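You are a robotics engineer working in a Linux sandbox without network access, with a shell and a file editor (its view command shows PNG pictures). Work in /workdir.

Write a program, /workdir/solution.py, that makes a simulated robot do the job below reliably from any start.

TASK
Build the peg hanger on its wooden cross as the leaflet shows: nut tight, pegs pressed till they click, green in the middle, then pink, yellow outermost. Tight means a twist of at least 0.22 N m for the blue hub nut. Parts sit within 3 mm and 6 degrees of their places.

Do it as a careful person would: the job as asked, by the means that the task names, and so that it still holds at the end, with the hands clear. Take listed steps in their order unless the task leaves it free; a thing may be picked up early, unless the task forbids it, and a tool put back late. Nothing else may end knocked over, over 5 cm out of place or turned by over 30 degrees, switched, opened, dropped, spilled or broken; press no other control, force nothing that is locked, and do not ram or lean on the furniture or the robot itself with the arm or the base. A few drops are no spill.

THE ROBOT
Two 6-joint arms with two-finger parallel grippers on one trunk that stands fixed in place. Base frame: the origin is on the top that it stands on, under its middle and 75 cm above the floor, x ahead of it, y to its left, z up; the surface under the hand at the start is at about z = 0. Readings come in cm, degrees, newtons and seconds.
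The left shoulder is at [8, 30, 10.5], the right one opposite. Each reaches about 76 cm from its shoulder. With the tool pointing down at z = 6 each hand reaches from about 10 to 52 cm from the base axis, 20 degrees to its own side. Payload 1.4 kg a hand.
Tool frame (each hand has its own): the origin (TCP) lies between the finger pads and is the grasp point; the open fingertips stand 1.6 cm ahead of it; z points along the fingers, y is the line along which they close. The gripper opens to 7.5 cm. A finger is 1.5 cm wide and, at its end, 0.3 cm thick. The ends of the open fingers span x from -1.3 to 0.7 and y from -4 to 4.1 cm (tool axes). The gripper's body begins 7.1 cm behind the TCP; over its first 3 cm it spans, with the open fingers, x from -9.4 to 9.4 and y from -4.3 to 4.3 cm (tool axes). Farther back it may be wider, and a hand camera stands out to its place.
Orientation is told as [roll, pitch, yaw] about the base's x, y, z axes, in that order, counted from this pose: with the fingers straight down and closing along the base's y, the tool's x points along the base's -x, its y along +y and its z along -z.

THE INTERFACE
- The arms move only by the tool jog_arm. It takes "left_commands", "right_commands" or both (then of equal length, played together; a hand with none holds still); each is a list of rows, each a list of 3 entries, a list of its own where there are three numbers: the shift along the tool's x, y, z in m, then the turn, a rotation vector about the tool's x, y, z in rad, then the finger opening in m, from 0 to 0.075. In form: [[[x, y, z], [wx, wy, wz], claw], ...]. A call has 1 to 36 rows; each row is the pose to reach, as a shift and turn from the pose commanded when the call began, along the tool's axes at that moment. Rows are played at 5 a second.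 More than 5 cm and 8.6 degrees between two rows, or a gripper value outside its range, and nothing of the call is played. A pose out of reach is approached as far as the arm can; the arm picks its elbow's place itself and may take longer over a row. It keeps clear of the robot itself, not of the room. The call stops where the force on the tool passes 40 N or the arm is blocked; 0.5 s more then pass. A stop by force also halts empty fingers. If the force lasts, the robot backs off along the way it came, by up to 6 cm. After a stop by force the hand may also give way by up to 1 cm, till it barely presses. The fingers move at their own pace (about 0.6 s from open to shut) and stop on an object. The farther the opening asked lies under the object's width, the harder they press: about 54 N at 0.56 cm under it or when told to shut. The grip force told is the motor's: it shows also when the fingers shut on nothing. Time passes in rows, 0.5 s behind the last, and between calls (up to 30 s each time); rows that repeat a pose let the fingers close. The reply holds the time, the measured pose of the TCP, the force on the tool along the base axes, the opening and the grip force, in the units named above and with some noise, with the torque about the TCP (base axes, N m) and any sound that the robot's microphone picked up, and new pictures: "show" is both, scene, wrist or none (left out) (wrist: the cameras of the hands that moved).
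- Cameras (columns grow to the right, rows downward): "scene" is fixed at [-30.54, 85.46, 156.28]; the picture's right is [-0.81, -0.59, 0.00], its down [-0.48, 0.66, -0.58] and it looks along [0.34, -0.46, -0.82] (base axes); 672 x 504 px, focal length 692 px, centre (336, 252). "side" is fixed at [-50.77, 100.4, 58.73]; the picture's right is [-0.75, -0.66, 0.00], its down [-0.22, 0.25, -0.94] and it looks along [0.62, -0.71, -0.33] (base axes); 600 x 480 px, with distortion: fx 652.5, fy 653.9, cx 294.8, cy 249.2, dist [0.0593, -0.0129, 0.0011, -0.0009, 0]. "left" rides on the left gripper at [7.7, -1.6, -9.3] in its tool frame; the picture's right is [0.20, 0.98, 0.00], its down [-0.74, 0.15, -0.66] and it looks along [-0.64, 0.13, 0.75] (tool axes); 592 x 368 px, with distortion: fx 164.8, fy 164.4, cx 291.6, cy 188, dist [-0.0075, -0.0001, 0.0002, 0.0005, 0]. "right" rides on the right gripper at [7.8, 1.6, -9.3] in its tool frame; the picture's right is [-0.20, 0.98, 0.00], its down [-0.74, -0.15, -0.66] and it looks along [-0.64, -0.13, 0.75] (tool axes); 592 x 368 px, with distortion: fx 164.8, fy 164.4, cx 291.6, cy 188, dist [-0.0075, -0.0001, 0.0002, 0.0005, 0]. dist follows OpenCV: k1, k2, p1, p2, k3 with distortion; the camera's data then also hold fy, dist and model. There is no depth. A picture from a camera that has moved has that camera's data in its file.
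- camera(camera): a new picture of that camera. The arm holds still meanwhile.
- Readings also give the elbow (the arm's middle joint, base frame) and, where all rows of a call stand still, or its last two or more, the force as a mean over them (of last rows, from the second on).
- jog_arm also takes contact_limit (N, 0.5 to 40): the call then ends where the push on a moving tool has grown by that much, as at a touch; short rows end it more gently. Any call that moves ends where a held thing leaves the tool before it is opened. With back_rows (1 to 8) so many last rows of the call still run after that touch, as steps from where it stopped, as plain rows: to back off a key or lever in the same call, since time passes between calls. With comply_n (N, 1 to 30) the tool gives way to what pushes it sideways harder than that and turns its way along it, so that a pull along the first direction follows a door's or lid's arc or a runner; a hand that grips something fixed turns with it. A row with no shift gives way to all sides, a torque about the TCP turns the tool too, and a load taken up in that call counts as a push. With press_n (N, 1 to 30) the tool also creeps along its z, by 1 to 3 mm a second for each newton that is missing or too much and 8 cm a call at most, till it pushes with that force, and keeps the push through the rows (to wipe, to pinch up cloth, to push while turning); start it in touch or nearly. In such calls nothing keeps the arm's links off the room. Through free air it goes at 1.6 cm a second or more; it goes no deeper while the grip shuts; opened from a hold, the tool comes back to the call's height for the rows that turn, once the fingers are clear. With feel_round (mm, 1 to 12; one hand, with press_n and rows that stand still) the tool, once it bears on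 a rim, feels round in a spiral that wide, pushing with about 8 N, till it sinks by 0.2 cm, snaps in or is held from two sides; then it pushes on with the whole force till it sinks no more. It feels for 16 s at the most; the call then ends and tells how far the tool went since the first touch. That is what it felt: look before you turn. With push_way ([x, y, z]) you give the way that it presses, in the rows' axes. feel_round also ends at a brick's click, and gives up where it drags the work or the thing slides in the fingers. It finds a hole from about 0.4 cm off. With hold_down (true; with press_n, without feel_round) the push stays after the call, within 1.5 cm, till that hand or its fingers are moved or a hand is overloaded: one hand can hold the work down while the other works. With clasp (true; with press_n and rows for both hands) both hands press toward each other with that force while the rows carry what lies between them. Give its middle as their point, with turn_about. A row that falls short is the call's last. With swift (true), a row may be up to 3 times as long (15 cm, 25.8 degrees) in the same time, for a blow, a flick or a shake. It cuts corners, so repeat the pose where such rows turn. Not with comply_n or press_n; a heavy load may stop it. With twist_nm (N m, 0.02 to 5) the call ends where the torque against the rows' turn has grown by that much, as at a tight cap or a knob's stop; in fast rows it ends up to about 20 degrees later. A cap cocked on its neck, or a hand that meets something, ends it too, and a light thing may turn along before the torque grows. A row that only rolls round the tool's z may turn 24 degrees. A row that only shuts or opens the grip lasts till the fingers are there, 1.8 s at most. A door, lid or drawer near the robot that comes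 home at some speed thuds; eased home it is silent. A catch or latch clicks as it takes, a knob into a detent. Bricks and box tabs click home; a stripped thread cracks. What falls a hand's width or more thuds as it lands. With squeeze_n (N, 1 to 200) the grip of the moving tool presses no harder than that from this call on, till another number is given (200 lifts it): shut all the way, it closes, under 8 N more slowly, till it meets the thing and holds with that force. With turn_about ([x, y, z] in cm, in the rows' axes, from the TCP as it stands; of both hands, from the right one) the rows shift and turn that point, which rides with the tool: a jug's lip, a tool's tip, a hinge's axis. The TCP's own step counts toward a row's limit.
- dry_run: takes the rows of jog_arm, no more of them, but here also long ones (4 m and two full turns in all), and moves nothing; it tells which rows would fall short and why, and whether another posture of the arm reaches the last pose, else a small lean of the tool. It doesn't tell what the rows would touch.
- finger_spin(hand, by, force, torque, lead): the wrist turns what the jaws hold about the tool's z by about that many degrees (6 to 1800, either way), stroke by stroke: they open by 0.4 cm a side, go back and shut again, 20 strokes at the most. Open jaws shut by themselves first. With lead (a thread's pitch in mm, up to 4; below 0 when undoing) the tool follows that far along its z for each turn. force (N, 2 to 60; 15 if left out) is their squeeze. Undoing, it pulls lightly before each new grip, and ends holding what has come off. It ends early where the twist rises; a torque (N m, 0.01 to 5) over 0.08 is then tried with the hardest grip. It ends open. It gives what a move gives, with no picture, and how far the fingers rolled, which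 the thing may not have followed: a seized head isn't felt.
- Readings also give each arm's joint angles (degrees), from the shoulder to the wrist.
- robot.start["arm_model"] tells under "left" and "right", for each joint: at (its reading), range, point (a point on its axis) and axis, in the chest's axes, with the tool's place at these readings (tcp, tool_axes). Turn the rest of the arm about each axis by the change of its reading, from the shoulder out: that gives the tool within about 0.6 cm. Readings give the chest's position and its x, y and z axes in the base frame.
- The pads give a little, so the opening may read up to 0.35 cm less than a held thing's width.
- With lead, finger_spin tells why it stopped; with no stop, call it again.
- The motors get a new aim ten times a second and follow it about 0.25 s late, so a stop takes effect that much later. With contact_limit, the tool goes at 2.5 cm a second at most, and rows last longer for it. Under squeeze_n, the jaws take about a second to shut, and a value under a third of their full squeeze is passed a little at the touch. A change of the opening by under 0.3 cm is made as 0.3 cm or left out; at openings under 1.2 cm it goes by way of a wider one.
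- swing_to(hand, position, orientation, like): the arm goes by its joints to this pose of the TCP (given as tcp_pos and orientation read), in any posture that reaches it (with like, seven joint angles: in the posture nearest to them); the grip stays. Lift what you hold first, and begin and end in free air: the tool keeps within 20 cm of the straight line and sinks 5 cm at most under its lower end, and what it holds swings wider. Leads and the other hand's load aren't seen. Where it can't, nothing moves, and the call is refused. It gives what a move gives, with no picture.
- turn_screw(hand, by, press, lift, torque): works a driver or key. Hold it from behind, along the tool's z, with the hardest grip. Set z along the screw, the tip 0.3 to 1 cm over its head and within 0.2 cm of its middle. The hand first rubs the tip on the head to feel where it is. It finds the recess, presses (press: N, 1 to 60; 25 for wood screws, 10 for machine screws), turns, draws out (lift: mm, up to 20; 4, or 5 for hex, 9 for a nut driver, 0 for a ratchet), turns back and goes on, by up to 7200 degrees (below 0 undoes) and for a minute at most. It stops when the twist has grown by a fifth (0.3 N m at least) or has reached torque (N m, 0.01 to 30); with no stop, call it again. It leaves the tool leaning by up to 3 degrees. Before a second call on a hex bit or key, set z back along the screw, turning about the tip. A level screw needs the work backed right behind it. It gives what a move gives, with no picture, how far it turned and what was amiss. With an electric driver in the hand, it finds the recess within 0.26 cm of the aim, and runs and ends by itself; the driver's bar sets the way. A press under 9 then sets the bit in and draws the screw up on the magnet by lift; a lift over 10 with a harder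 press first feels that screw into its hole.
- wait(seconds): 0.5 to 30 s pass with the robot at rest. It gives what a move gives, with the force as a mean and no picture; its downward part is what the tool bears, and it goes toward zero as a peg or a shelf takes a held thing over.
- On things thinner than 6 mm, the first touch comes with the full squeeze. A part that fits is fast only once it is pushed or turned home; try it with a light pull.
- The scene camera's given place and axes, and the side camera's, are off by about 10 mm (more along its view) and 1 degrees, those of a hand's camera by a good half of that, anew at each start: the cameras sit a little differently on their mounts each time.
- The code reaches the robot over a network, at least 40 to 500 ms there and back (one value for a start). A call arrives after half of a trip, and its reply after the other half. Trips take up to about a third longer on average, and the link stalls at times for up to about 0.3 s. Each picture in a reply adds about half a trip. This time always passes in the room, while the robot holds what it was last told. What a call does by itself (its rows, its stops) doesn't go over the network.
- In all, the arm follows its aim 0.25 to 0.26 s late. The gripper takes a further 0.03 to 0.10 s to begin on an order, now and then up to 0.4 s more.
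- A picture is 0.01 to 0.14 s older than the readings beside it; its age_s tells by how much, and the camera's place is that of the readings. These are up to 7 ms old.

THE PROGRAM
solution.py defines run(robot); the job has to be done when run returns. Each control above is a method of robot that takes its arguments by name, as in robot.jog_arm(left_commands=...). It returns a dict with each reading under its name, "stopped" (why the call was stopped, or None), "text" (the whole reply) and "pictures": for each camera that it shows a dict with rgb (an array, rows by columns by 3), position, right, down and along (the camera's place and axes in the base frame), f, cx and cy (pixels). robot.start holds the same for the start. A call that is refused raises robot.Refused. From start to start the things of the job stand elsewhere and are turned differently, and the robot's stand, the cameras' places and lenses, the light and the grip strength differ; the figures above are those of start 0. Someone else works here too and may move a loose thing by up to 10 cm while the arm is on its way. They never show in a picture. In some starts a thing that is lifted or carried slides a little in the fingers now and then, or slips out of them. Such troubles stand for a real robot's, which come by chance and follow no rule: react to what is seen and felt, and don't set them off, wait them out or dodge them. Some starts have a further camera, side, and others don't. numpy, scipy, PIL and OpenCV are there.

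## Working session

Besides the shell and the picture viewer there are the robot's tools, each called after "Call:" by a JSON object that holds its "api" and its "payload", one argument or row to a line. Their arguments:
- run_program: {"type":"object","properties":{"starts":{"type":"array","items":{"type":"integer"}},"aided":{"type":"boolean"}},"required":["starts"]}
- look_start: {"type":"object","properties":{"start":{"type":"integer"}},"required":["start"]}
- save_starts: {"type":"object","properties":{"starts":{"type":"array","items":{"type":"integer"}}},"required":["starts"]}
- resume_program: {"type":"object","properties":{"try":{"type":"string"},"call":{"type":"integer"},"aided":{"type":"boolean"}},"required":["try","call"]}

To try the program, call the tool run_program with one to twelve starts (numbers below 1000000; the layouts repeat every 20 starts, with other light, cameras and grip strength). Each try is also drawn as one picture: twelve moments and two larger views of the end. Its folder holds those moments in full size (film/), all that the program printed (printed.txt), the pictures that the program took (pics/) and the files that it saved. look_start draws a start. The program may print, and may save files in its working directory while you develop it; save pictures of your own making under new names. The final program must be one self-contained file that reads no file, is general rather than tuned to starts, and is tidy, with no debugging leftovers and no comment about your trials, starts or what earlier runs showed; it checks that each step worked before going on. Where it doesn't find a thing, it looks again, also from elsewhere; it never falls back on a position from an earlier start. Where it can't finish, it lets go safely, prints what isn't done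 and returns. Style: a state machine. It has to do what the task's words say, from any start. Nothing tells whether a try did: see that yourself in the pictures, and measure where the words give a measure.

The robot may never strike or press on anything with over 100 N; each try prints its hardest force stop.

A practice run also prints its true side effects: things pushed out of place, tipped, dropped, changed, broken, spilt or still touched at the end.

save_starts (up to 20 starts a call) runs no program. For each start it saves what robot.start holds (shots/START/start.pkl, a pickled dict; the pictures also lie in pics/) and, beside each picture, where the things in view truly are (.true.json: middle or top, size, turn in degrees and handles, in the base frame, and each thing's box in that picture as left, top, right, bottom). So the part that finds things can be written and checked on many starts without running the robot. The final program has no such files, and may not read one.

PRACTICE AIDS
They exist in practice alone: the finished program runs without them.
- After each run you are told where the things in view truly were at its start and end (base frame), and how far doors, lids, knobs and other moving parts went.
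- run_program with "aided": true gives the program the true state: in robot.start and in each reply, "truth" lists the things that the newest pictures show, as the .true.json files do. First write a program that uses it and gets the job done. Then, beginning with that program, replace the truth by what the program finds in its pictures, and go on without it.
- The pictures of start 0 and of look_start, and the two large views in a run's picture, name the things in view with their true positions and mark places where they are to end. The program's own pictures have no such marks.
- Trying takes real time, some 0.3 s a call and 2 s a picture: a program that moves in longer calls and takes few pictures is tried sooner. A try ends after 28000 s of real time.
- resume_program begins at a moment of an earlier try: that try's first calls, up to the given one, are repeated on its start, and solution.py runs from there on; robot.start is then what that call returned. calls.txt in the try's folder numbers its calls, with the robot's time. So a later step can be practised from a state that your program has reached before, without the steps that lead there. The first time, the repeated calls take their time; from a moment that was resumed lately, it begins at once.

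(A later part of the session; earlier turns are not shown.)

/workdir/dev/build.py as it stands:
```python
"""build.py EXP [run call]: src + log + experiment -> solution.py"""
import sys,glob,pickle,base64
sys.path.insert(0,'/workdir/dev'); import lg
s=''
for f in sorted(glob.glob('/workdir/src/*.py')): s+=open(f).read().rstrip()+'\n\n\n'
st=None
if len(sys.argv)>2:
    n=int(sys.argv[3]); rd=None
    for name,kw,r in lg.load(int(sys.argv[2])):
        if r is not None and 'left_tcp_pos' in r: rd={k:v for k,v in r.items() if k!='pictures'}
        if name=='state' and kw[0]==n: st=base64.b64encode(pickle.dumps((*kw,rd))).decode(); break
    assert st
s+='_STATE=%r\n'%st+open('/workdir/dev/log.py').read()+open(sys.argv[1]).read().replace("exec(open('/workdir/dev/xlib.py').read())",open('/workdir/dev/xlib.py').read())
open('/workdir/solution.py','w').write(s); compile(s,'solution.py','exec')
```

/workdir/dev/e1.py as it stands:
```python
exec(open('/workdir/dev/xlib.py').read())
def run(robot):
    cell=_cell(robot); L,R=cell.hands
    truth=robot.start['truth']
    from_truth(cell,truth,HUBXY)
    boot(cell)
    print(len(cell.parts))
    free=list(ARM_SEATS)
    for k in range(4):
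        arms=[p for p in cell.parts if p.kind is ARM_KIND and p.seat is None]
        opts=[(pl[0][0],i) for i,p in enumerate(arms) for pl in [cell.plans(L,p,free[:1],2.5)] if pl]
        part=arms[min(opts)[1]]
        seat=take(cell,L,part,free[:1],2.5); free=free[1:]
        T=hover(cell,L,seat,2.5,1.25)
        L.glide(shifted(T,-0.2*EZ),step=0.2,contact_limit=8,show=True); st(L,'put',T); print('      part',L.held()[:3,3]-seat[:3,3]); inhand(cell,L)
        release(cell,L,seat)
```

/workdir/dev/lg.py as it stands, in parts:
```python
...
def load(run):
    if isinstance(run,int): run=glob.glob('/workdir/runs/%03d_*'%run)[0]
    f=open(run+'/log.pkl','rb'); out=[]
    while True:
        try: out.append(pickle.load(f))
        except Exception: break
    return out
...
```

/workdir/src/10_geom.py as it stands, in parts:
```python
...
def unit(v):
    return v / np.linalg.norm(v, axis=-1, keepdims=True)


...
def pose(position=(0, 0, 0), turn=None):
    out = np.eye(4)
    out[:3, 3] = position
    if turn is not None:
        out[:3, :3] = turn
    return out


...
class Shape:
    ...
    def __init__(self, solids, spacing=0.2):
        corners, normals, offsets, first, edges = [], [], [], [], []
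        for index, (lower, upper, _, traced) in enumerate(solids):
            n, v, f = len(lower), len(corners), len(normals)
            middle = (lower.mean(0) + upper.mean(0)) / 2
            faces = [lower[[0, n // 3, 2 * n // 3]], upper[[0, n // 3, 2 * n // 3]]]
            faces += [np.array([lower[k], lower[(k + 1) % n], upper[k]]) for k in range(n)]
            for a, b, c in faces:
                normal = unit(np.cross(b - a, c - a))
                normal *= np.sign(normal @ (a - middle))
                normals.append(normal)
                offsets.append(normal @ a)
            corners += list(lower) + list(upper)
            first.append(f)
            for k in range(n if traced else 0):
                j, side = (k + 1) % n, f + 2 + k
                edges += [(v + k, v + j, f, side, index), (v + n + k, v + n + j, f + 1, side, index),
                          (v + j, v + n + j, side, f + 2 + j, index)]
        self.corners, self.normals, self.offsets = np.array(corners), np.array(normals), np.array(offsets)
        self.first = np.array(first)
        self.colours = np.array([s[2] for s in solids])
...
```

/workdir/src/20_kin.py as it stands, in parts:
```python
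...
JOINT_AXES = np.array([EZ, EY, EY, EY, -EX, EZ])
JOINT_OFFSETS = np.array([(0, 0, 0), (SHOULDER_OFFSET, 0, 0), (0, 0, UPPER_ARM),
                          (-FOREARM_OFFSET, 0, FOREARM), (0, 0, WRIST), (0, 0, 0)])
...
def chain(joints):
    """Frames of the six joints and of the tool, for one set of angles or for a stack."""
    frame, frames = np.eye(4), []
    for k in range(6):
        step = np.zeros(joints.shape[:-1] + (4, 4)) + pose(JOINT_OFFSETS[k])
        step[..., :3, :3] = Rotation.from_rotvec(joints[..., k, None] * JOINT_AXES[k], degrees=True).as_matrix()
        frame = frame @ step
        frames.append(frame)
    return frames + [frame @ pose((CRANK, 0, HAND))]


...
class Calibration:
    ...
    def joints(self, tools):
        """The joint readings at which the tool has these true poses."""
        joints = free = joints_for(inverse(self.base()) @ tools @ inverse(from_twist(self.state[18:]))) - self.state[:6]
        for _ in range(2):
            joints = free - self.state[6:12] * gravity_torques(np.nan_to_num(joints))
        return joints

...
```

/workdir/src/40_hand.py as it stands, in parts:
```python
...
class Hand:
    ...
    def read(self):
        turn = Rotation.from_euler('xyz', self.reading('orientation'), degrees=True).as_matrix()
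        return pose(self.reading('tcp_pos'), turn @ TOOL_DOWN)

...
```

```bash
cd /workdir && export OMP_NUM_THREADS=1 && python - <<'E'
s=open('src/20_kin.py').read()
s=s.replace('''        step = np.zeros(joints.shape[:-1] + (4, 4)) + pose(JOINT_OFFSETS[k])
        step[..., :3, :3] = Rotation.from_rotvec(joints[..., k, None] * JOINT_AXES[k], degrees=True).as_matrix()
        frame = frame @ step
''','''        a, skew = np.radians(joints[..., k, None, None]), JOINT_SKEWS[k]
        frame = frame @ (pose(JOINT_OFFSETS[k]) + np.sin(a) * skew + (1 - np.cos(a)) * (skew @ skew))
''')
s=s.replace("JOINT_OFFSETS = np.array","JOINT_SKEWS = [np.pad(np.cross(np.eye(3), axis), (0, 1)) for axis in JOINT_AXES]\nJOINT_OFFSETS = np.array",1)
open('src/20_kin.py','w').write(s)
s=open('src/10_geom.py').read()
a=s.index("            faces = [lower[[0"); b=s.index("            corners += list(lower)")
s=s[:a]+'''            faces = np.concatenate([[lower[[0, n // 3, 2 * n // 3]], upper[[0, n // 3, 2 * n // 3]]],
                                    np.stack([lower, np.roll(lower, -1, 0), upper], 1)])
            outward = unit(np.cross(faces[:, 1] - faces[:, 0], faces[:, 2] - faces[:, 0]))
            outward *= np.sign((outward * (faces[:, 0] - middle)).sum(1))[:, None]
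            normals += list(outward)
            offsets += list((outward * faces[:, 0]).sum(1))
'''+s[b:]
open('src/10_geom.py','w').write(s)
E
python dev/build.py dev/e1.py; python dev/mock.py 0 2>&1 | tail -150
```

```text
True [-0.01  0.    0.  ] [ 0.  0. -0.]
   look 1 left sup 0.99 hits 742 sur 1.8 [-2.8   3.34  0.27] [ 0.3 -0.   3. ] 
   look 2 left sup 0.99 hits 508 sur 1.0 [-0.54 -0.15 -0.03] [-0.2 -0.1  0.1] 
True [ 0.01 -0.    0.  ] [-0. -0.  0.]
   look 3 right sup 0.98 hits 623 sur 1.3 [-2.99 -1.43  0.62] [0.6 0.1 2.9] 
   look 4 right sup 0.99 hits 590 sur 0.6 [0.27 0.01 0.01] [-0.2  0.   0.1] 
14
TAKE arm left cost 1.1 grasp [3.05 0.   1.75] [ 0.26  0.   -0.97] seat [2.4 0.  8.3]
   look 5 left sup 0.99 hits 387 sur 0.5 [-0.01 -0.02  0.02] [ 0.1  0.  -0. ] 
   part sup 1.00 hits 117 [-0.01  0.    0.03] [-0.  -0.  -0.1] truth [ 3.2 27.   2.7] yaw 0.0 tilt 0 | est [ 3.19 27.    2.73] yaw -0.1 tilt 0.0
   over 6 t 11.0 err [-0.   -0.    0.01] ang 0.0 F [-0.3, 0.1, -0.9] M [0.02, -0.01, 0.01] w 3.4000000000000004 0 None ['']
   near 7 t 12.0 err [ 0.    0.01 -0.  ] ang 0.0 F [-0.3, 0.1, -0.9] M [0.02, -0.01, 0.01] w 3.4000000000000004 0 None ['']
   at 8 t 13.0 err [ 0.   -0.    0.01] ang 0.1 F [-0.3, 0.1, -0.9] M [0.02, -0.01, 0.01] w 3.4000000000000004 0 None ['']
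   look 8 left sup 1.00 hits 344 sur 0.3 [-0. -0. -0.] [ 0. -0.  0.] 
   part sup 1.00 hits 115 [-0.   -0.01 -0.02] [-0.2  0.2  0.1] truth [ 3.2 27.   2.7] yaw 0.0 tilt 0 | est [ 3.19 27.    2.7 ] yaw 0.0 tilt 0.3
   shut 9 t 13.8 err [ 0. -0.  0.] ang 0.1 F [-0.3, 0.1, -0.9] M [0.02, -0.01, 0.01] w 1.2 54 None ['']
   grip offset [0.01 0.01 0.03] [ 0.1  0.2 -0.1]
   lift1 10 t 15.2  F [-0.3, 0.1, -0.9] M [0.02, -0.01, 0.01] w 1.2 54 None ['']
   lift2 11 t 16.4  F [-0.3, 0.1, -0.9] M [0.02, -0.01, 0.01] w 1.2 54 None ['']
   look 11 left sup 1.00 hits 395 sur 0.2 [ 0. -0.  0.] [ 0.  0. -0.] 
   inhand sup 1.00 hits 79 [ 0.    0.   -0.01] [ 0.01 -0.19 -0.05] truth [ 3.2 27.   2.7] yaw 0.0 tilt 0 | est [ 3.19 27.    6.21] yaw -0.0 tilt 0.1
   hover 12 t 19.2 err [-0.    0.    0.01] ang 0.1 F [-0.3, 0.1, -0.9] M [0.02, -0.01, 0.01] w 1.2 54 None ['']
   look 12 left sup 0.99 hits 560 sur 0.2 [ 0.02 -0.    0.02] [-0.  0.  0.] 
   inhand sup 0.82 hits 64 [-0.  0. -0.] [ 0.02 -0.18 -0.  ] truth [ 9.4 18.4  2.4] yaw 170.0 tilt 8 | est [ 7.17  0.01 11.85] yaw -0.0 tilt 0.3
   down 1.9 13 t 20.2 err [-0.    0.   -0.01] ang 0.1 F [-0.3, 0.1, -0.9] M [0.02, -0.01, 0.01] w 1.2 54 None ['']
      part [-0.01 -0.    1.87]
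   down 1.4 14 t 21.0 err [0.01 0.   0.01] ang 0.1 F [-0.3, 0.1, -0.9] M [0.02, -0.01, 0.01] w 1.2 54 None ['']
      part [0.01 0.   1.41]
   down 1.2 15 t 21.8 err [-0.  0. -0.] ang 0.1 F [-0.3, 0.1, -0.9] M [0.02, -0.01, 0.01] w 1.2 54 None ['']
      part [-0.01 -0.    1.25]
   look 15 left sup 0.99 hits 552 sur 0.2 [ 0.01  0.01 -0.  ] [0. 0. 0.] 
   inhand sup 0.81 hits 64 [-0.  0.  0.] [ 0.01 -0.1  -0.  ] truth [ 9.4 18.4  2.4] yaw 170.0 tilt 8 | est [ 7.15 -0.   10.55] yaw -0.0 tilt 0.1
      part [ 0.01 -0.    1.24]
   put 16 t 24.0 err [ 0.  -0.  -0.2] ang 0.1 F [-0.3, 0.1, -0.9] M [0.02, -0.01, 0.01] w 1.2 54 None ['']
      part [ 0.   0.  -0.2]
   look 16 left sup 0.99 hits 553 sur 0.4 [0. 0. 0.] [-0.  0.  0.] 
   inhand sup 0.75 hits 46 [0.02 0.   0.01] [-0.04  0.14 -0.  ] truth [ 9.4 18.4  2.4] yaw 170.0 tilt 8 | est [7.13 0.   9.09] yaw 0.0 tilt 0.1
   open 17 t 24.8  F [-0.3, 0.1, -0.9] M [0.02, -0.01, 0.01] w 2.5999999999999996 0 None ['']
   look 18 left sup 0.99 hits 574 sur 0.2 [-0.   -0.    0.01] [-0.  0.  0.] 
   part sup 0.65 hits 60 [ 0.06  0.01 -0.03] [0.2 0.1 0.1] truth [ 9.4 18.4  2.4] yaw 170.0 tilt 8 | est [7.2  0.01 9.06] yaw 0.1 tilt 0.3
TAKE arm left cost 0.7 grasp [ 3.55 -0.    1.79] [-0.09  0.   -1.  ] seat [0.  2.4 8.3]
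   look 19 left sup 1.00 hits 318 sur 0.3 [ 0.02  0.01 -0.01] [-0. -0. -0.] 
   part sup 0.97 hits 142 [-0.01  0.   -0.01] [ 0.1  0.2 -0. ] truth [ 9.4 18.4  2.4] yaw 170.0 tilt 8 | est [ 9.41 18.4   2.38] yaw 170.0 tilt 0.2
   over 20 t 29.4 err [-0.01 -0.   -0.  ] ang 0.0 F [-0.3, 0.1, -0.9] M [0.02, -0.01, 0.01] w 3.4000000000000004 0 None ['']
   near 21 t 30.4 err [ 0. -0. -0.] ang 0.0 F [-0.3, 0.1, -0.9] M [0.02, -0.01, 0.01] w 3.4000000000000004 0 None ['']
   at 22 t 31.4 err [ 0.   -0.    0.01] ang 0.1 F [-0.3, 0.1, -0.9] M [0.02, -0.01, 0.01] w 3.4000000000000004 0 None ['']
   look 22 left sup 1.00 hits 291 sur 0.3 [ 0.02  0.   -0.  ] [-0.  0.  0.] 
   part sup 0.94 hits 136 [ 0. -0. -0.] [ 0.1 -0.   0. ] truth [ 9.4 18.4  2.4] yaw 170.0 tilt 8 | est [ 9.4  18.4   2.38] yaw 170.0 tilt 0.2
   shut 23 t 32.2 err [0.01 0.   0.01] ang 0.0 F [-0.3, 0.1, -0.9] M [0.02, -0.01, 0.01] w 1.2 54 None ['']
   grip offset [ 0.01 -0.    0.  ] [ 0.1  0.1 -0.1]
   lift1 24 t 33.4  F [-0.3, 0.1, -0.9] M [0.02, -0.01, 0.01] w 1.2 54 None ['']
   lift2 25 t 34.6  F [-0.3, 0.1, -0.9] M [0.02, -0.01, 0.01] w 1.2 54 None ['']
   look 25 left sup 1.00 hits 311 sur 0.2 [0.01 0.01 0.  ] [-0. -0. -0.] 
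   inhand sup 0.98 hits 107 [ 0. -0.  0.] [ 0.01  0.   -0.08] truth [ 9.4 18.4  2.4] yaw 170.0 tilt 8 | est [ 9.39 18.4   5.88] yaw 170.1 tilt 0.2
   hover 26 t 38.6 err [0.   0.01 0.01] ang 0.0 F [-0.3, 0.1, -0.9] M [0.02, -0.01, 0.01] w 1.2 54 None ['']
   look 26 left sup 0.99 hits 355 sur 0.4 [ 0.04 -0.03  0.01] [-0.  0. -0.] 
   inhand sup 1.00 hits 111 [-0.  0. -0.] [ 0.01  0.06 -0.03] truth [ 9.4 18.4  2.4] yaw 170.0 tilt 8 | est [ 0.03  7.12 11.82] yaw 90.0 tilt 0.0
   down 1.9 27 t 39.6 err [-0.  0.  0.] ang 0.0 F [-0.3, 0.1, -0.9] M [0.02, -0.01, 0.01] w 1.2 54 None ['']
      part [-0.    0.    1.88]
   down 1.4 28 t 40.4 err [-0.  0. -0.] ang 0.1 F [-0.3, 0.1, -0.9] M [0.02, -0.01, 0.01] w 1.2 54 None ['']
      part [0.  0.  1.4]
   down 1.2 29 t 41.2 err [-0.   -0.01  0.01] ang 0.1 F [-0.3, 0.1, -0.9] M [0.02, -0.01, 0.01] w 1.2 54 None ['']
      part [-0.   -0.01  1.26]
   look 29 left sup 0.99 hits 344 sur 0.2 [ 0.   -0.01 -0.01] [ 0. -0. -0.] 
   inhand sup 1.00 hits 104 [-0.  0.  0.] [ 0.01  0.   -0.  ] truth [ 9.4 18.4  2.4] yaw 170.0 tilt 8 | est [ 0.    7.14 10.54] yaw 90.0 tilt 0.1
      part [ 0.   -0.01  1.25]
   put 30 t 43.4 err [ 0.    0.   -0.21] ang 0.1 F [-0.3, 0.1, -0.9] M [0.02, -0.01, 0.01] w 1.2 54 None ['']
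      part [ 0.    0.01 -0.21]
   look 30 left sup 0.99 hits 342 sur 0.3 [0.01 0.   0.  ] [ 0.  0. -0.] 
   inhand sup 1.00 hits 109 [-0.01  0.    0.01] [0.02 0.01 0.  ] truth [ 9.4 18.4  2.4] yaw 170.0 tilt 8 | est [-0.    7.14  9.1 ] yaw 90.0 tilt 0.0
   open 31 t 44.2  F [-0.3, 0.1, -0.9] M [0.02, -0.01, 0.01] w 2.5999999999999996 0 None ['']
   look 32 left sup 0.99 hits 366 sur 0.3 [-0.   -0.01  0.  ] [ 0.  0. -0.] 
   part sup 1.00 hits 139 [0.01 0.   0.  ] [-0.5 -0.5  0. ] truth [ 9.4 18.4  2.4] yaw 170.0 tilt 8 | est [-0.01  7.14  9.14] yaw 90.0 tilt 0.7
TAKE arm left cost 1.6 grasp [ 3.84 -0.    1.91] [-0.34  0.   -0.94] seat [-2.4  0.   8.3]
   look 33 left sup 0.99 hits 357 sur 0.4 [0. 0. 0.] [-0.1 -0.1 -0. ] 
   part sup 1.00 hits 144 [-0.04  0.   -0.03] [ 0.6  0.3 -0.1] truth [-6.8 20.8  1.8] yaw 97.0 tilt 0 | est [-6.78 20.76  1.74] yaw 96.9 tilt 0.7
   over 34 t 48.8 err [-0.    0.01  0.  ] ang 0.1 F [-0.3, 0.1, -0.9] M [0.02, -0.01, 0.01] w 3.4000000000000004 0 None ['']
   near 35 t 49.8 err [ 0. -0. -0.] ang 0.1 F [-0.3, 0.1, -0.9] M [0.02, -0.01, 0.01] w 3.4000000000000004 0 None ['']
   at 36 t 50.8 err [-0.01  0.01 -0.  ] ang 0.1 F [-0.3, 0.1, -0.9] M [0.02, -0.01, 0.01] w 3.4000000000000004 0 None ['']
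   look 36 left sup 1.00 hits 314 sur 0.2 [ 0.01 -0.01  0.  ] [-0.   0.   0.1] 
   part sup 1.00 hits 146 [ 0.01 -0.01  0.  ] [ 0.  -0.1  0. ] truth [-6.8 20.8  1.8] yaw 97.0 tilt 0 | est [-6.78 20.77  1.75] yaw 97.0 tilt 0.6
   shut 37 t 51.6 err [0.   0.01 0.  ] ang 0.0 F [-0.3, 0.1, -0.9] M [0.02, -0.01, 0.01] w 1.2 54 None ['']
   grip offset [-0.    0.   -0.01] [-0.   0.1 -0.1]
   lift1 38 t 52.8  F [-0.3, 0.1, -0.9] M [0.02, -0.01, 0.01] w 1.2 54 None ['']
   lift2 39 t 54.0  F [-0.3, 0.1, -0.9] M [0.02, -0.01, 0.01] w 1.2 54 None ['']
   look 39 left sup 1.00 hits 368 sur 0.2 [-0.01 -0.    0.  ] [-0.  0. -0.] 
   inhand sup 1.00 hits 114 [ 0.   -0.   -0.01] [-0.02 -0.08 -0.06] truth [-6.8 20.8  1.8] yaw 97.0 tilt 0 | est [-6.79 20.78  5.26] yaw 97.0 tilt 0.6
   hover 40 t 58.2 err [-0.01  0.    0.01] ang 0.0 F [-0.3, 0.1, -0.9] M [0.02, -0.01, 0.01] w 1.2 54 None ['']
   look 40 left sup 0.99 hits 702 sur 0.1 [ 0.    0.   -0.01] [-0.  0. -0.] 
   inhand sup 0.96 hits 107 [0.   0.   0.01] [-0.02  0.24 -0.03] truth [-6.8 20.8  1.8] yaw 97.0 tilt 0 | est [-7.16  0.01 11.8 ] yaw 180.0 tilt 0.2
   down 1.9 41 t 59.2 err [ 0.    0.01 -0.  ] ang 0.1 F [-0.3, 0.1, -0.9] M [0.02, -0.01, 0.01] w 1.2 54 None ['']
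      part [0.   0.   1.88]
   down 1.4 42 t 60.0 err [ 0. -0.  0.] ang 0.0 F [-0.3, 0.1, -0.9] M [0.02, -0.01, 0.01] w 1.2 54 None ['']
      part [-0.   -0.01  1.4 ]
   down 1.2 43 t 60.8 err [0.   0.01 0.  ] ang 0.0 F [-0.3, 0.1, -0.9] M [0.02, -0.01, 0.01] w 1.2 54 None ['']
      part [-0.    0.    1.25]
   look 43 left sup 0.99 hits 656 sur 0.3 [ 0.    0.   -0.01] [ 0. -0. -0.] 
   inhand sup 1.00 hits 110 [ 0.   -0.   -0.01] [-0.01 -0.17  0.  ] truth [-6.8 20.8  1.8] yaw 97.0 tilt 0 | est [-7.15  0.   10.56] yaw 180.0 tilt 0.1
      part [0.   0.   1.27]
   put 44 t 63.0 err [-0.  -0.  -0.2] ang 0.0 F [-0.3, 0.1, -0.9] M [0.02, -0.01, 0.01] w 1.2 54 None ['']
      part [-0.   0.  -0.2]
   look 44 left sup 1.00 hits 668 sur 0.2 [0. 0. 0.] [-0. -0. -0.] 
   inhand sup 1.00 hits 99 [ 0.  0. -0.] [ 0.01 -0.03 -0.01] truth [-6.8 20.8  1.8] yaw 97.0 tilt 0 | est [-7.16  0.    9.1 ] yaw -180.0 tilt 0.0
   open 45 t 63.8  F [-0.3, 0.1, -0.9] M [0.02, -0.01, 0.01] w 2.5999999999999996 0 None ['']
   look 46 left sup 0.99 hits 725 sur 0.2 [-0.    0.   -0.01] [-0. -0. -0.] 
   part sup 1.00 hits 138 [ 0.01 -0.   -0.  ] [-0.5 -0.2  0. ] truth [-6.8 20.8  1.8] yaw 97.0 tilt 0 | est [-7.16 -0.01  9.12] yaw -179.9 tilt 0.6
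TAKE arm left cost 1.5 grasp [3.05 0.   1.95] [ 0.26  0.   -0.97] seat [-0.  -2.4  8.3]
   look 47 left sup 1.00 hits 352 sur 0.4 [-0.01 -0.   -0.  ] [-0.1 -0.  -0. ] 
   part sup 0.99 hits 108 [ 0.01 -0.01 -0.03] [0.  0.2 0. ] truth [-11.5  33.    1.8] yaw 17.0 tilt 0 | est [-11.49  33.     1.76] yaw 17.0 tilt 0.2
   over 48 t 69.6 err [ 0. -0.  0.] ang 0.0 F [-0.3, 0.1, -0.9] M [0.02, -0.01, 0.01] w 3.4000000000000004 0 None ['']
   near 49 t 70.6 err [ 0. -0.  0.] ang 0.0 F [-0.3, 0.1, -0.9] M [0.02, -0.01, 0.01] w 3.4000000000000004 0 None ['']
   at 50 t 71.6 err [ 0. -0.  0.] ang 0.1 F [-0.3, 0.1, -0.9] M [0.02, -0.01, 0.01] w 3.4000000000000004 0 None ['']
   look 50 left sup 1.00 hits 271 sur 0.4 [-0.01 -0.    0.01] [-0.  -0.1 -0. ] 
   part sup 0.98 hits 118 [ 0.01 -0.    0.  ] [-0.4 -0.2 -0. ] truth [-11.5  33.    1.8] yaw 17.0 tilt 0 | est [-11.48  33.     1.77] yaw 17.0 tilt 0.4
   shut 51 t 72.4 err [-0.   -0.    0.01] ang 0.1 F [-0.3, 0.1, -0.9] M [0.02, -0.01, 0.01] w 1.2 54 None ['']
   grip offset [-0.    0.01 -0.  ] [ 0.5 -0.2 -0. ]
   lift1 52 t 73.6  F [-0.3, 0.1, -0.9] M [0.02, -0.01, 0.01] w 1.2 54 None ['']
   lift2 53 t 74.8  F [-0.3, 0.1, -0.9] M [0.02, -0.01, 0.01] w 1.2 54 None ['']
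   look 53 left sup 1.00 hits 369 sur 0.2 [ 0.   -0.02 -0.  ] [ 0.  0. -0.] 
   inhand sup 0.97 hits 78 [-0.    0.01  0.  ] [ 0.05 -0.03 -0.03] truth [-11.5  33.    1.8] yaw 17.0 tilt 0 | est [-11.47  33.02   5.26] yaw 17.0 tilt 0.1
   hover 54 t 79.6 err [ 0.01 -0.01 -0.02] ang 0.1 F [-0.3, 0.1, -0.9] M [0.02, -0.01, 0.01] w 1.2 54 None ['']
   look 54 left sup 0.99 hits 282 sur 0.2 [-0.   -0.   -0.01] [ 0. -0. -0.] 
   inhand sup 0.99 hits 80 [ 0.   -0.   -0.01] [ 0.09 -0.08  0.06] truth [ 9.4 18.4  2.4] yaw 170.0 tilt 8 | est [ 0.01 -7.15 11.78] yaw -90.1 tilt 0.1
   down 1.9 55 t 80.6 err [-0.  0. -0.] ang 0.0 F [-0.3, 0.1, -0.9] M [0.02, -0.01, 0.01] w 1.2 54 None ['']
      part [-0.   -0.    1.87]
   down 1.4 56 t 81.4 err [0.01 0.   0.  ] ang 0.1 F [-0.3, 0.1, -0.9] M [0.02, -0.01, 0.01] w 1.2 54 None ['']
      part [0.  0.  1.4]
   down 1.2 57 t 82.2 err [-0.  0.  0.] ang 0.0 F [-0.3, 0.1, -0.9] M [0.02, -0.01, 0.01] w 1.2 54 None ['']
      part [-0.   -0.    1.25]
   look 57 left sup 0.98 hits 274 sur 0.1 [ 0.   -0.01 -0.  ] [-0. -0.  0.] 
   inhand sup 0.98 hits 81 [-0.  0.  0.] [ 0.05  0.08 -0.05] truth [ 9.4 18.4  2.4] yaw 170.0 tilt 8 | est [ 0.   -7.15 10.55] yaw -90.0 tilt 0.1
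      part [ 0.   -0.    1.25]
   put 58 t 84.4 err [ 0.    0.01 -0.2 ] ang 0.1 F [-0.3, 0.1, -0.9] M [0.02, -0.01, 0.01] w 1.2 54 None ['']
      part [ 0.   0.  -0.2]
   look 58 left sup 1.00 hits 280 sur 0.2 [ 0.  0. -0.] [-0. -0. -0.] 
   inhand sup 0.97 hits 57 [-0.  0.  0.] [-0.02 -0.25  0.09] truth [ 9.4 18.4  2.4] yaw 170.0 tilt 8 | est [ 0.   -7.15  9.1 ] yaw -90.1 tilt 0.3
   open 59 t 85.2  F [-0.3, 0.1, -0.9] M [0.02, -0.01, 0.01] w 2.5999999999999996 0 None ['']
   look 60 left sup 0.99 hits 283 sur 0.3 [-0. -0.  0.] [-0. -0. -0.] 
   part sup 1.00 hits 98 [ 0.02  0.   -0.03] [ 0.2  0.1 -0. ] truth [ 9.4 18.4  2.4] yaw 170.0 tilt 8 | est [ 0.   -7.17  9.07] yaw -90.1 tilt 0.3
robot s 86.60000000000038 real 89.44267010688782
```

Call:
{"api": "run_program", "payload": {
  "starts": [0],
  "aided": true
}}

```text
start 0: the program crashed; ended at 100 s after 47 calls; force stops 0; side effects: none; picture: runs/004_start0/film.png
truly, at the start (base frame, cm): white hanger arm middle [23.5, 37.0, 1.8], turned 17.0 degrees; white hanger arm middle [44.4, 22.4, 2.4], turned 170.0 degrees; white hanger arm middle [38.2, 31.0, 2.7], turned 0.0 degrees; white hanger arm middle [28.2, 24.8, 1.8], turned 97.0 degrees; blue hub nut middle [39.2, 45.8, 1.5], turned -36.0 degrees; green hanger peg middle [41.5, -21.0, 4.5], turned -90.0 degrees; pink hanger peg middle [27.5, -15.0, 4.5], turned -90.0 degrees; pink hanger peg middle [27.5, -27.0, 4.5], turned -90.0 degrees; pink hanger peg middle [34.5, -21.0, 4.5], turned -90.0 degrees; pink hanger peg middle [41.5, -27.0, 4.5], turned -90.0 degrees; yellow hanger peg middle [27.5, -21.0, 4.5], turned -90.0 degrees; yellow hanger peg middle [34.5, -15.0, 4.5], turned -90.0 degrees; yellow hanger peg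 middle [34.5, -27.0, 4.5], turned -90.0 degrees; yellow hanger peg middle [41.5, -15.0, 4.5], turned -90.0 degrees; blue hanger hub middle [35.0, 4.0, 5.9], turned -90.0 degrees; pale blue wash basin middle [58.0, -48.7, 5.0], turned -90.0 degrees
truly, at the end (base frame, cm): white hanger arm middle [23.6, 37.0, 1.8], turned 17.0 degrees; white hanger arm middle [35.1, 10.9, 9.8], turned 90.0 degrees; white hanger arm middle [42.2, 3.9, 9.3], turned 0.0 degrees; white hanger arm middle [27.9, 4.0, 9.3], turned -180.0 degrees; blue hub nut middle [39.2, 45.8, 1.5], turned -36.0 degrees; green hanger peg middle [41.5, -21.0, 4.5], turned -90.0 degrees; pink hanger peg middle [27.5, -15.0, 4.5], turned -90.0 degrees; pink hanger peg middle [27.5, -27.0, 4.5], turned -90.0 degrees; pink hanger peg middle [34.5, -21.0, 4.5], turned -90.0 degrees; pink hanger peg middle [41.5, -27.0, 4.5], turned -90.0 degrees; yellow hanger peg middle [27.5, -21.0, 4.5], turned -90.0 degrees; yellow hanger peg middle [34.5, -15.0, 4.5], turned -90.0 degrees; yellow hanger peg middle [34.5, -27.0, 4.5], turned -90.0 degrees; yellow hanger peg middle [41.5, -15.0, 4.5], turned -90.0 degrees; blue hanger hub middle [35.0, 4.0, 5.9], turned -90.0 degrees; peg hanger board middle [35.0, 4.0, 4.1], turned -90.0 degrees
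t 86.4 err [0.14 0.06 0.45] ang 0.8 F [-1.2, 1.2, -1.0] M [0.0, 0.03, 0.04] w 1.11 54.4 None []
   look 40 left sup 0.96 hits 698 sur 1.0 [ 0.04 -0.04 -0.06] [0.  0.1 0.1] 
   inhand sup 0.79 hits 53 [ 0.03  0.02 -0.02] [-0.09  0.35  0.16] truth [-6.9  0.1 12.2] yaw -180.0 tilt 1 | est [-7.    0.11 12.22] yaw -180.0 tilt 0.5
   down 1.9 41 t 88.2 err [ 0.06 -0.09  0.18] ang 0.1 F [-1.7, 2.8, -0.9] M [-0.02, -0.02, -0.04] w 1.11 54.5 None []
      part [ 0.06 -0.09  2.06]
   down 1.4 42 t 89.3 err [ 0.01  0.04 -0.13] ang 0.3 F [1.2, -1.1, 0.4] M [0.0, 0.02, 0.0] w 1.11 53.6 None []
      part [0.   0.04 1.26]
   down 1.2 43 t 90.3 err [-0.02  0.06 -0.03] ang 0.3 F [0.5, 0.9, 0.2] M [0.0, 0.0, -0.01] w 1.11 54.0 None []
      part [-0.03  0.07  1.21]
   look 43 left sup 0.92 hits 652 sur 1.4 [ 0.07 -0.03 -0.08] [ 0. -0.  0.] 
   inhand sup 0.92 hits 67 [-0.    0.01  0.03] [-0.12  0.05 -0.17] truth [-7.1  0.1 10.4] yaw -180.0 tilt 1 | est [-7.12  0.1  10.46] yaw -179.8 tilt 0.4
      part [0.03 0.12 1.14]
   put 44 t 92.9 err [-0.03 -0.04 -0.02] ang 0.1 F [-0.1, -0.3, 2.6] M [0.01, -0.05, 0.03] w 1.11 53.6 None []
      part [-0.03 -0.05 -0.02]
   look 44 left sup 0.96 hits 671 sur 1.4 [ 0.07 -0.04 -0.07] [-0.   0.   0.1] 
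   inhand sup 0.91 hits 68 [-0.02 -0.   -0.  ] [-0.    0.31 -0.14] truth [-7.1  0.   9.3] yaw -180.0 tilt 1 | est [-7.14 -0.02  9.28] yaw -179.7 tilt 0.4
   open 45 t 94.5  F [0.0, -0.2, 0.4] M [0.07, 0.01, -0.02] w 2.51 0.1 None []
   look 46 left sup 0.96 hits 706 sur 0.8 [ 0.    0.02 -0.05] [-0.  0. -0.] 
   part sup 1.00 hits 107 [0.   0.03 0.09] [ 1.3  0.5 -0.2] truth [-7.1  0.   9.3] yaw -180.0 tilt 0 | est [-7.15 -0.01  9.32] yaw -179.9 tilt 1.5
TAKE arm left cost 1.5 grasp [3.05 0.   1.95] [ 0.26  0.   -0.97] seat [-0.  -2.4  8.3]
Traceback (most recent call last):
  File "solution.py", line 1068, in run
    seat=take(cell,L,part,free[:1],2.5); free=free[1:]
  File "solution.py", line 1028, in take
    h.travel(shifted(part.place@grasp,part.kind.hover*EZ),show=True); remeasure(cell,h,part)
    ~~~~~~~~^^^^^^^^^^^^^^^^^^^^^^^^^^^^^^^^^^^^^^^^^^^^^^^^^^^^^^^^
  File "solution.py", line 837, in travel
    raise Trouble(f'the {self.side} hand was stopped on its way')
<run_path>.Trouble: the left hand was stopped on its way
```

```bash
cd /workdir && cut -c1-190 runs/004_start0/printed.txt | head -90; python - <<'E'
from dev import lg
l=[x for x in lg.load(4) if x[2]]
print(l[-1][2]['text'])
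E
```

```text
True [ 0.01  0.01 -0.01] [ 0.  -0.1 -0. ]
   look 1 left sup 0.93 hits 703 sur 2.7 [-2.9   3.09  0.64] [ 3.3 -0.4  4.1] 
   look 2 left sup 0.88 hits 456 sur 0.7 [-0.14  0.   -0.07] [-0.1 -0.  -0.1] 
True [ 0.    0.01 -0.01] [-0.  0.  0.]
   look 3 right sup 0.95 hits 615 sur 1.5 [-3.07 -1.49  0.65] [ 0.3 -0.6  4.2] 
   look 4 right sup 0.90 hits 614 sur 1.3 [ 0.21 -0.04  0.09] [0.3 0.3 0.1] 
14
TAKE arm left cost 1.0 grasp [3.05 0.   1.75] [ 0.26  0.   -0.97] seat [2.4 0.  8.3]
   look 5 left sup 0.96 hits 383 sur 0.9 [-0.06  0.1  -0.02] [ 0.1 -0.1 -0.1] 
   part sup 0.98 hits 103 [-0.14 -0.01  0.11] [0.3 0.3 0. ] truth [ 3.2 27.   2.7] yaw 0.0 tilt 0 | est [ 3.06 26.99  2.78] yaw 0.0 tilt 0.4
   over 6 t 22.0 err [ 0.03 -0.11  0.26] ang 0.3 F [-2.0, 0.6, -1.0] M [-0.03, 0.02, -0.02] w 3.43 0.1 None []
   near 7 t 23.5 err [0.08 0.03 0.19] ang 0.2 F [-0.2, 0.0, 1.0] M [-0.01, 0.04, 0.01] w 3.43 0.0 None []
   at 8 t 24.6 err [-0.03  0.03 -0.09] ang 0.1 F [-1.1, -0.5, 0.5] M [0.0, 0.03, -0.06] w 3.43 0.0 None []
   look 8 left sup 0.97 hits 337 sur 0.6 [0.04 0.01 0.02] [-0.   0.1  0.1] 
   part sup 0.89 hits 100 [-0.02 -0.02 -0.03] [-0.3  0.  -0.1] truth [ 3.2 27.   2.7] yaw 0.0 tilt 0 | est [ 3.04 26.97  2.75] yaw -0.1 tilt 0.3
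   shut 9 t 26.1 err [ 0.02  0.07 -0.1 ] ang 0.2 F [0.0, 0.2, 1.3] M [0.01, -0.04, 0.05] w 1.08 53.9 None []
   grip offset [ 0.02 -0.08 -0.08] [0.2 0.1 0.2]
   lift1 10 t 27.5  F [0.9, 0.5, -1.3] M [0.0, -0.03, 0.02] w 1.08 54.6 None []
   lift2 11 t 28.9  F [-2.5, 0.0, -1.4] M [-0.03, -0.04, -0.01] w 1.08 53.8 None []
   look 11 left sup 0.98 hits 388 sur 1.2 [-0.03 -0.08 -0.  ] [ 0.  -0.   0.2] 
   inhand sup 0.85 hits 55 [-0.04 -0.    0.02] [0.09 1.03 0.16] truth [ 3.1 27.2  6.3] yaw 0.0 tilt 0 | est [ 3.02 27.14  6.37] yaw 0.0 tilt 1.6
   hover 12 t 32.4 err [-0.08  0.04  0.32] ang 0.7 F [-1.7, 1.4, -0.8] M [-0.05, 0.0, -0.01] w 1.08 54.3 None []
   look 12 left sup 0.94 hits 588 sur 1.0 [ 0.02 -0.04 -0.09] [ 0.  -0.4  0. ] 
   inhand sup 0.68 hits 49 [ 0.02 -0.   -0.01] [0.07 0.08 0.05] truth [ 7.2  0.1 12. ] yaw 0.0 tilt 2 | est [ 7.09  0.06 12.04] yaw -0.3 tilt 0.4
   down 1.9 13 t 34.0 err [ 0.05 -0.05  0.05] ang 0.1 F [1.3, -1.0, 1.2] M [0.02, 0.06, 0.0] w 1.08 53.6 None []
      part [ 0.05 -0.05  1.92]
   down 1.4 14 t 35.1 err [-0.01  0.03 -0.24] ang 0.4 F [1.8, -1.5, 0.6] M [0.02, 0.06, -0.01] w 1.08 54.0 None []
      part [-0.02  0.03  1.18]
   down 1.2 15 t 36.1 err [ 0.03  0.02 -0.02] ang 0.4 F [-1.9, 1.8, -2.1] M [-0.01, -0.04, 0.02] w 1.08 54.0 None []
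      part [0.02 0.02 1.24]
   look 15 left sup 0.95 hits 582 sur 0.8 [-0.05  0.05  0.  ] [ 0.  -0.1  0. ] 
   inhand sup 0.85 hits 53 [-0.02  0.02 -0.04] [-0.11 -1.28 -0.19] truth [ 7.3  0.  10.5] yaw 0.0 tilt 1 | est [ 7.14 -0.02 10.59] yaw 0.3 tilt 1.1
      part [ 0.01 -0.03  1.21]
   put 16 t 38.9 err [-0.05  0.02  0.15] ang 0.6 F [-0.3, -0.6, 0.6] M [0.02, 0.05, -0.03] w 1.08 54.2 None []
      part [-0.03  0.02  0.12]
   look 16 left sup 0.94 hits 554 sur 2.1 [-0.09  0.13  0.02] [ 0.   0.1 -0.2] 
   inhand sup 0.75 hits 40 [-0.02  0.01  0.06] [-0.02  0.6   0.2 ] truth [ 7.2 -0.1  9.3] yaw 0.0 tilt 1 | est [ 7.07 -0.07  9.4 ] yaw -0.2 tilt 0.3
   open 17 t 40.5  F [-0.1, 0.2, -0.1] M [0.02, 0.0, -0.04] w 2.48 0.0 None []
   look 18 left sup 0.95 hits 604 sur 1.1 [-0.03  0.08  0.03] [-0.  -0.  -0.1] 
   part sup 0.60 hits 56 [ 0.05  0.03 -0.  ] [ 1.6  0.2 -0.1] truth [ 7.2 -0.1  9.3] yaw 0.0 tilt 0 | est [ 7.11 -0.07  9.38] yaw -0.3 tilt 1.9
TAKE arm left cost 0.6 grasp [ 3.45 -0.    1.8 ] [ 0.  0. -1.] seat [0.  2.4 8.3]
   look 19 left sup 0.89 hits 383 sur 0.8 [0.03 0.04 0.  ] [ 0.1  0.1 -0. ] 
   part sup 0.99 hits 127 [ 0.19  0.   -0.56] [ 1.4 -7.4  0.3] truth [ 9.4 18.4  2.4] yaw 170.0 tilt 8 | est [ 9.38 18.41  2.44] yaw 170.2 tilt 7.5
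   over 20 t 47.0 err [-0.11 -0.   -0.55] ang 1.1 F [4.3, -1.3, 0.4] M [0.05, 0.06, 0.01] w 3.4 0.2 None []
   near 21 t 48.2 err [-0.02 -0.02  0.16] ang 0.2 F [4.1, -1.2, 0.3] M [-0.01, 0.05, 0.06] w 3.4 0.0 None []
   at 22 t 49.4 err [-0.04 -0.08  0.07] ang 0.3 F [-0.8, -0.3, 0.5] M [0.02, 0.0, 0.01] w 3.4 0.0 None []
   look 22 left sup 0.89 hits 304 sur 0.9 [ 0.01 -0.02 -0.06] [-0.  -0.1 -0.1] 
   part sup 0.96 hits 129 [ 0.01 -0.03 -0.04] [-0.5 -0.5  0.1] truth [ 9.4 18.4  2.4] yaw 170.0 tilt 8 | est [ 9.38 18.42  2.44] yaw 170.3 tilt 8.0
   shut 23 t 50.9 err [-0.04  0.02  0.05] ang 0.1 F [-0.3, 0.1, 0.9] M [-0.01, -0.01, 0.02] w 1.11 54.3 None []
   grip offset [-0.04 -0.01  0.06] [-0.5  0.6  0. ]
   lift1 24 t 52.3  F [-1.0, 0.8, -0.2] M [-0.03, -0.02, -0.01] w 1.11 53.9 None []
   lift2 25 t 53.6  F [-0.3, -0.4, -0.4] M [-0.01, 0.0, -0.03] w 1.11 54.2 None []
   look 25 left sup 0.89 hits 372 sur 0.5 [-0.01  0.03 -0.03] [-0. -0.  0.] 
   inhand sup 0.88 hits 92 [ 0.   -0.   -0.01] [0.02 0.51 0.04] truth [ 9.5 18.4  5.7] yaw 170.0 tilt 9 | est [ 9.38 18.42  5.77] yaw 170.4 tilt 8.7
   hover 26 t 58.2 err [-0.19  0.14  0.65] ang 1.0 F [-0.8, 0.3, -0.3] M [0.04, 0.0, 0.01] w 1.11 54.3 None []
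   look 26 left sup 0.86 hits 306 sur 1.6 [-0.07 -0.08  0.07] [ 0.2 -0.2  0.3] 
   inhand sup 0.84 hits 85 [-0.01 -0.02 -0.08] [0.16 0.27 0.07] truth [-0.1  7.2 12.4] yaw 90.0 tilt 1 | est [-0.12  7.38 12.58] yaw 90.2 tilt 0.9
   down 1.9 27 t 60.0 err [ 0.14 -0.02  0.04] ang 0.4 F [-0.1, -0.6, 0.8] M [0.03, -0.03, 0.0] w 1.08 54.1 None []
      part [ 0.16 -0.02  1.9 ]
   down 1.4 28 t 61.2 err [-0.01  0.01 -0.27] ang 0.6 F [0.9, -0.4, 1.2] M [0.04, 0.02, -0.01] w 1.08 53.9 None []
      part [-0.03  0.02  1.11]
   down 1.2 29 t 62.2 err [-0.01 -0.03 -0.13] ang 0.6 F [1.0, -1.4, 0.3] M [0.02, -0.02, 0.0] w 1.08 53.4 None []
      part [-0.03 -0.02  1.1 ]
   look 29 left sup 0.84 hits 317 sur 0.8 [ 0.02  0.02 -0.02] [ 0.  -0.   0.2] 
   inhand sup 0.84 hits 84 [-0.   -0.02 -0.06] [0.2  0.47 0.09] truth [ 0.   6.9 10.2] yaw 90.0 tilt 0 | est [-0.07  7.1  10.43] yaw 89.6 tilt 1.0
      part [-0.11 -0.04  1.07]
   put 30 t 64.8 err [-0.02 -0.01  0.89] ang 1.1 F [1.1, -0.7, 7.3] M [-0.16, 0.07, -0.04] w 1.08 54.4 None []
      part [-0.01 -0.04  0.95]
   look 30 left sup 0.86 hits 313 sur 1.5 [0.11 0.05 0.04] [-0.  0.  0.] 
   inhand sup 0.86 hits 87 [ 0.01 -0.   -0.01] [0.06 0.08 0.08] truth [ 0.   6.9 10. ] yaw 90.0 tilt 2 | est [-0.06  7.05 10.26] yaw 89.7 tilt 1.0
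   open 31 t 66.4  F [-0.7, -0.3, 0.4] M [0.01, -0.01, 0.0] w 2.48 0.1 None []
   look 32 left sup 0.86 hits 329 sur 0.4 [0.01 0.02 0.01] [ 0.  -0.   0.1] 
   part sup 0.96 hits 126 [0.03 0.01 0.07] [ 2.2  3.3 -0.1] truth [0.1 6.9 9.8] yaw 90.0 tilt 5 | est [-0.02  7.12 10.06] yaw 89.6 tilt 4.3
TAKE arm left cost 1.6 grasp [ 3.84 -0.    1.91] [-0.34  0.   -0.94] seat [-2.4  0.   8.3]
   look 33 left sup 0.92 hits 376 sur 1.7 [ 0.04  0.01 -0.01] [-0.3 -0.  -0.1] 
   part sup 0.95 hits 124 [ 0.09 -0.    0.01] [ 1.7  0.9 -0.3] truth [-6.8 20.8  1.8] yaw 97.0 tilt 0 | est [-6.76 20.92  1.73] yaw 96.8 tilt 1.9
   over 34 t 73.7 err [ 0.04 -0.07 -0.05] ang 0.5 F [-0.2, 0.9, 0.6] M [-0.01, 0.01, 0.03] w 3.4 0.1 None []
   near 35 t 75.0 err [ 0.02 -0.    0.03] ang 0.3 F [-1.4, 0.4, 0.1] M [-0.03, 0.0, -0.02] w 3.4 0.0 None []
   at 36 t 76.1 err [-0.04  0.03  0.01] ang 0.3 F [0.4, -0.1, 1.4] M [0.03, -0.02, 0.0] w 3.4 0.1 None []
   look 36 left sup 1.00 hits 334 sur 1.6 [ 0.07 -0.01 -0.04] [-0.3 -0.   0.1] 
   part sup 0.75 hits 89 [-0.04  0.04  0.04] [ 0.5 -0.4 -0. ] truth [-6.8 20.8  1.8] yaw 97.0 tilt 0 | est [-6.79 20.87  1.81] yaw 96.7 tilt 2.2
   shut 37 t 78.1 err [-0.02 -0.01 -0.04] ang 0.3 F [-0.4, 0.2, 0.7] M [0.02, 0.02, 0.03] w 1.11 53.4 None []
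   grip offset [-0.06 -0.01 -0.12] [0.3 0.2 0.2]
   lift1 38 t 79.4  F [0.4, -0.1, -0.7] M [0.02, -0.02, 0.01] w 1.11 54.5 None []
   lift2 39 t 80.8  F [1.2, 0.2, -0.7] M [-0.01, -0.04, 0.03] w 1.11 53.9 None []
   look 39 left sup 0.99 hits 402 sur 1.2 [ 0.03 -0.05 -0.03] [-0.1 -0.   0.2] 
   inhand sup 0.78 hits 58 [-0.03 -0.02 -0.05] [0.18 0.23 0.31] truth [-6.8 20.8  5.3] yaw 97.0 tilt 0 | est [-6.84 20.84  5.4 ] yaw 96.6 tilt 1.9
   hover 40 t 86.4 err [0.14 0.06 0.45] ang 0.8 F [-1.2, 1.2, -1.0] M [0.0, 0.03, 0.04] w 1.11 54.4 None []
   look 40 left sup 0.96 hits 698 sur 1.0 [ 0.04 -0.04 -0.06] [0.  0.1 0.1] 
   inhand sup 0.79 hits 53 [ 0.03  0.02 -0.02] [-0.09  0.35  0.16] truth [-6.9  0.1 12.2] yaw -180.0 tilt 1 | est [-7.    0.11 12.22] yaw -180.0 tilt 0.5
time: 99.5
left_tcp_pos: [23.12, 35.61, 6.9]
left_orientation: [-2.1, -15.1, 14.5]
left_contact_force: [0.5, 0.3, 0.8]
left_torque: [0.0, 0.04, 0.01]
left_width: 3.4
left_gripper_force: 0.1
left_joint angles: [-20.1, -24.4, 0.0, 135.7, 53.9, 86.5, -5.4]
left_elbow: [-2.39, 26.9, 34.53]
left hand out of reach, approached as far as the arm can: row 11 (row 11: the arm would meet the robot's body; short by 1.5 cm and 1.0 degrees)
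right_tcp_pos: [35.35, -21.04, 14.2]
right_orientation: [0.1, -1.0, 15.9]
right_contact_force: [-0.4, 0.3, 0.4]
right_torque: [0.02, 0.01, -0.01]
right_width: 7.48
right_gripper_force: 0.1
right_joint angles: [16.8, 16.7, 0.0, 81.4, 81.0, 89.9, 0.8]
right_elbow: [15.2, -27.22, 35.81]
left joints allow a turn about the tool's z of: [120.0, -140.0]
chest position: [0.01, -0.01, 10.51]
chest axes: [[1.0, 0.0, 0.0], [0.0, 1.0, 0.0], [0.0, 0.0, 1.0]]
```

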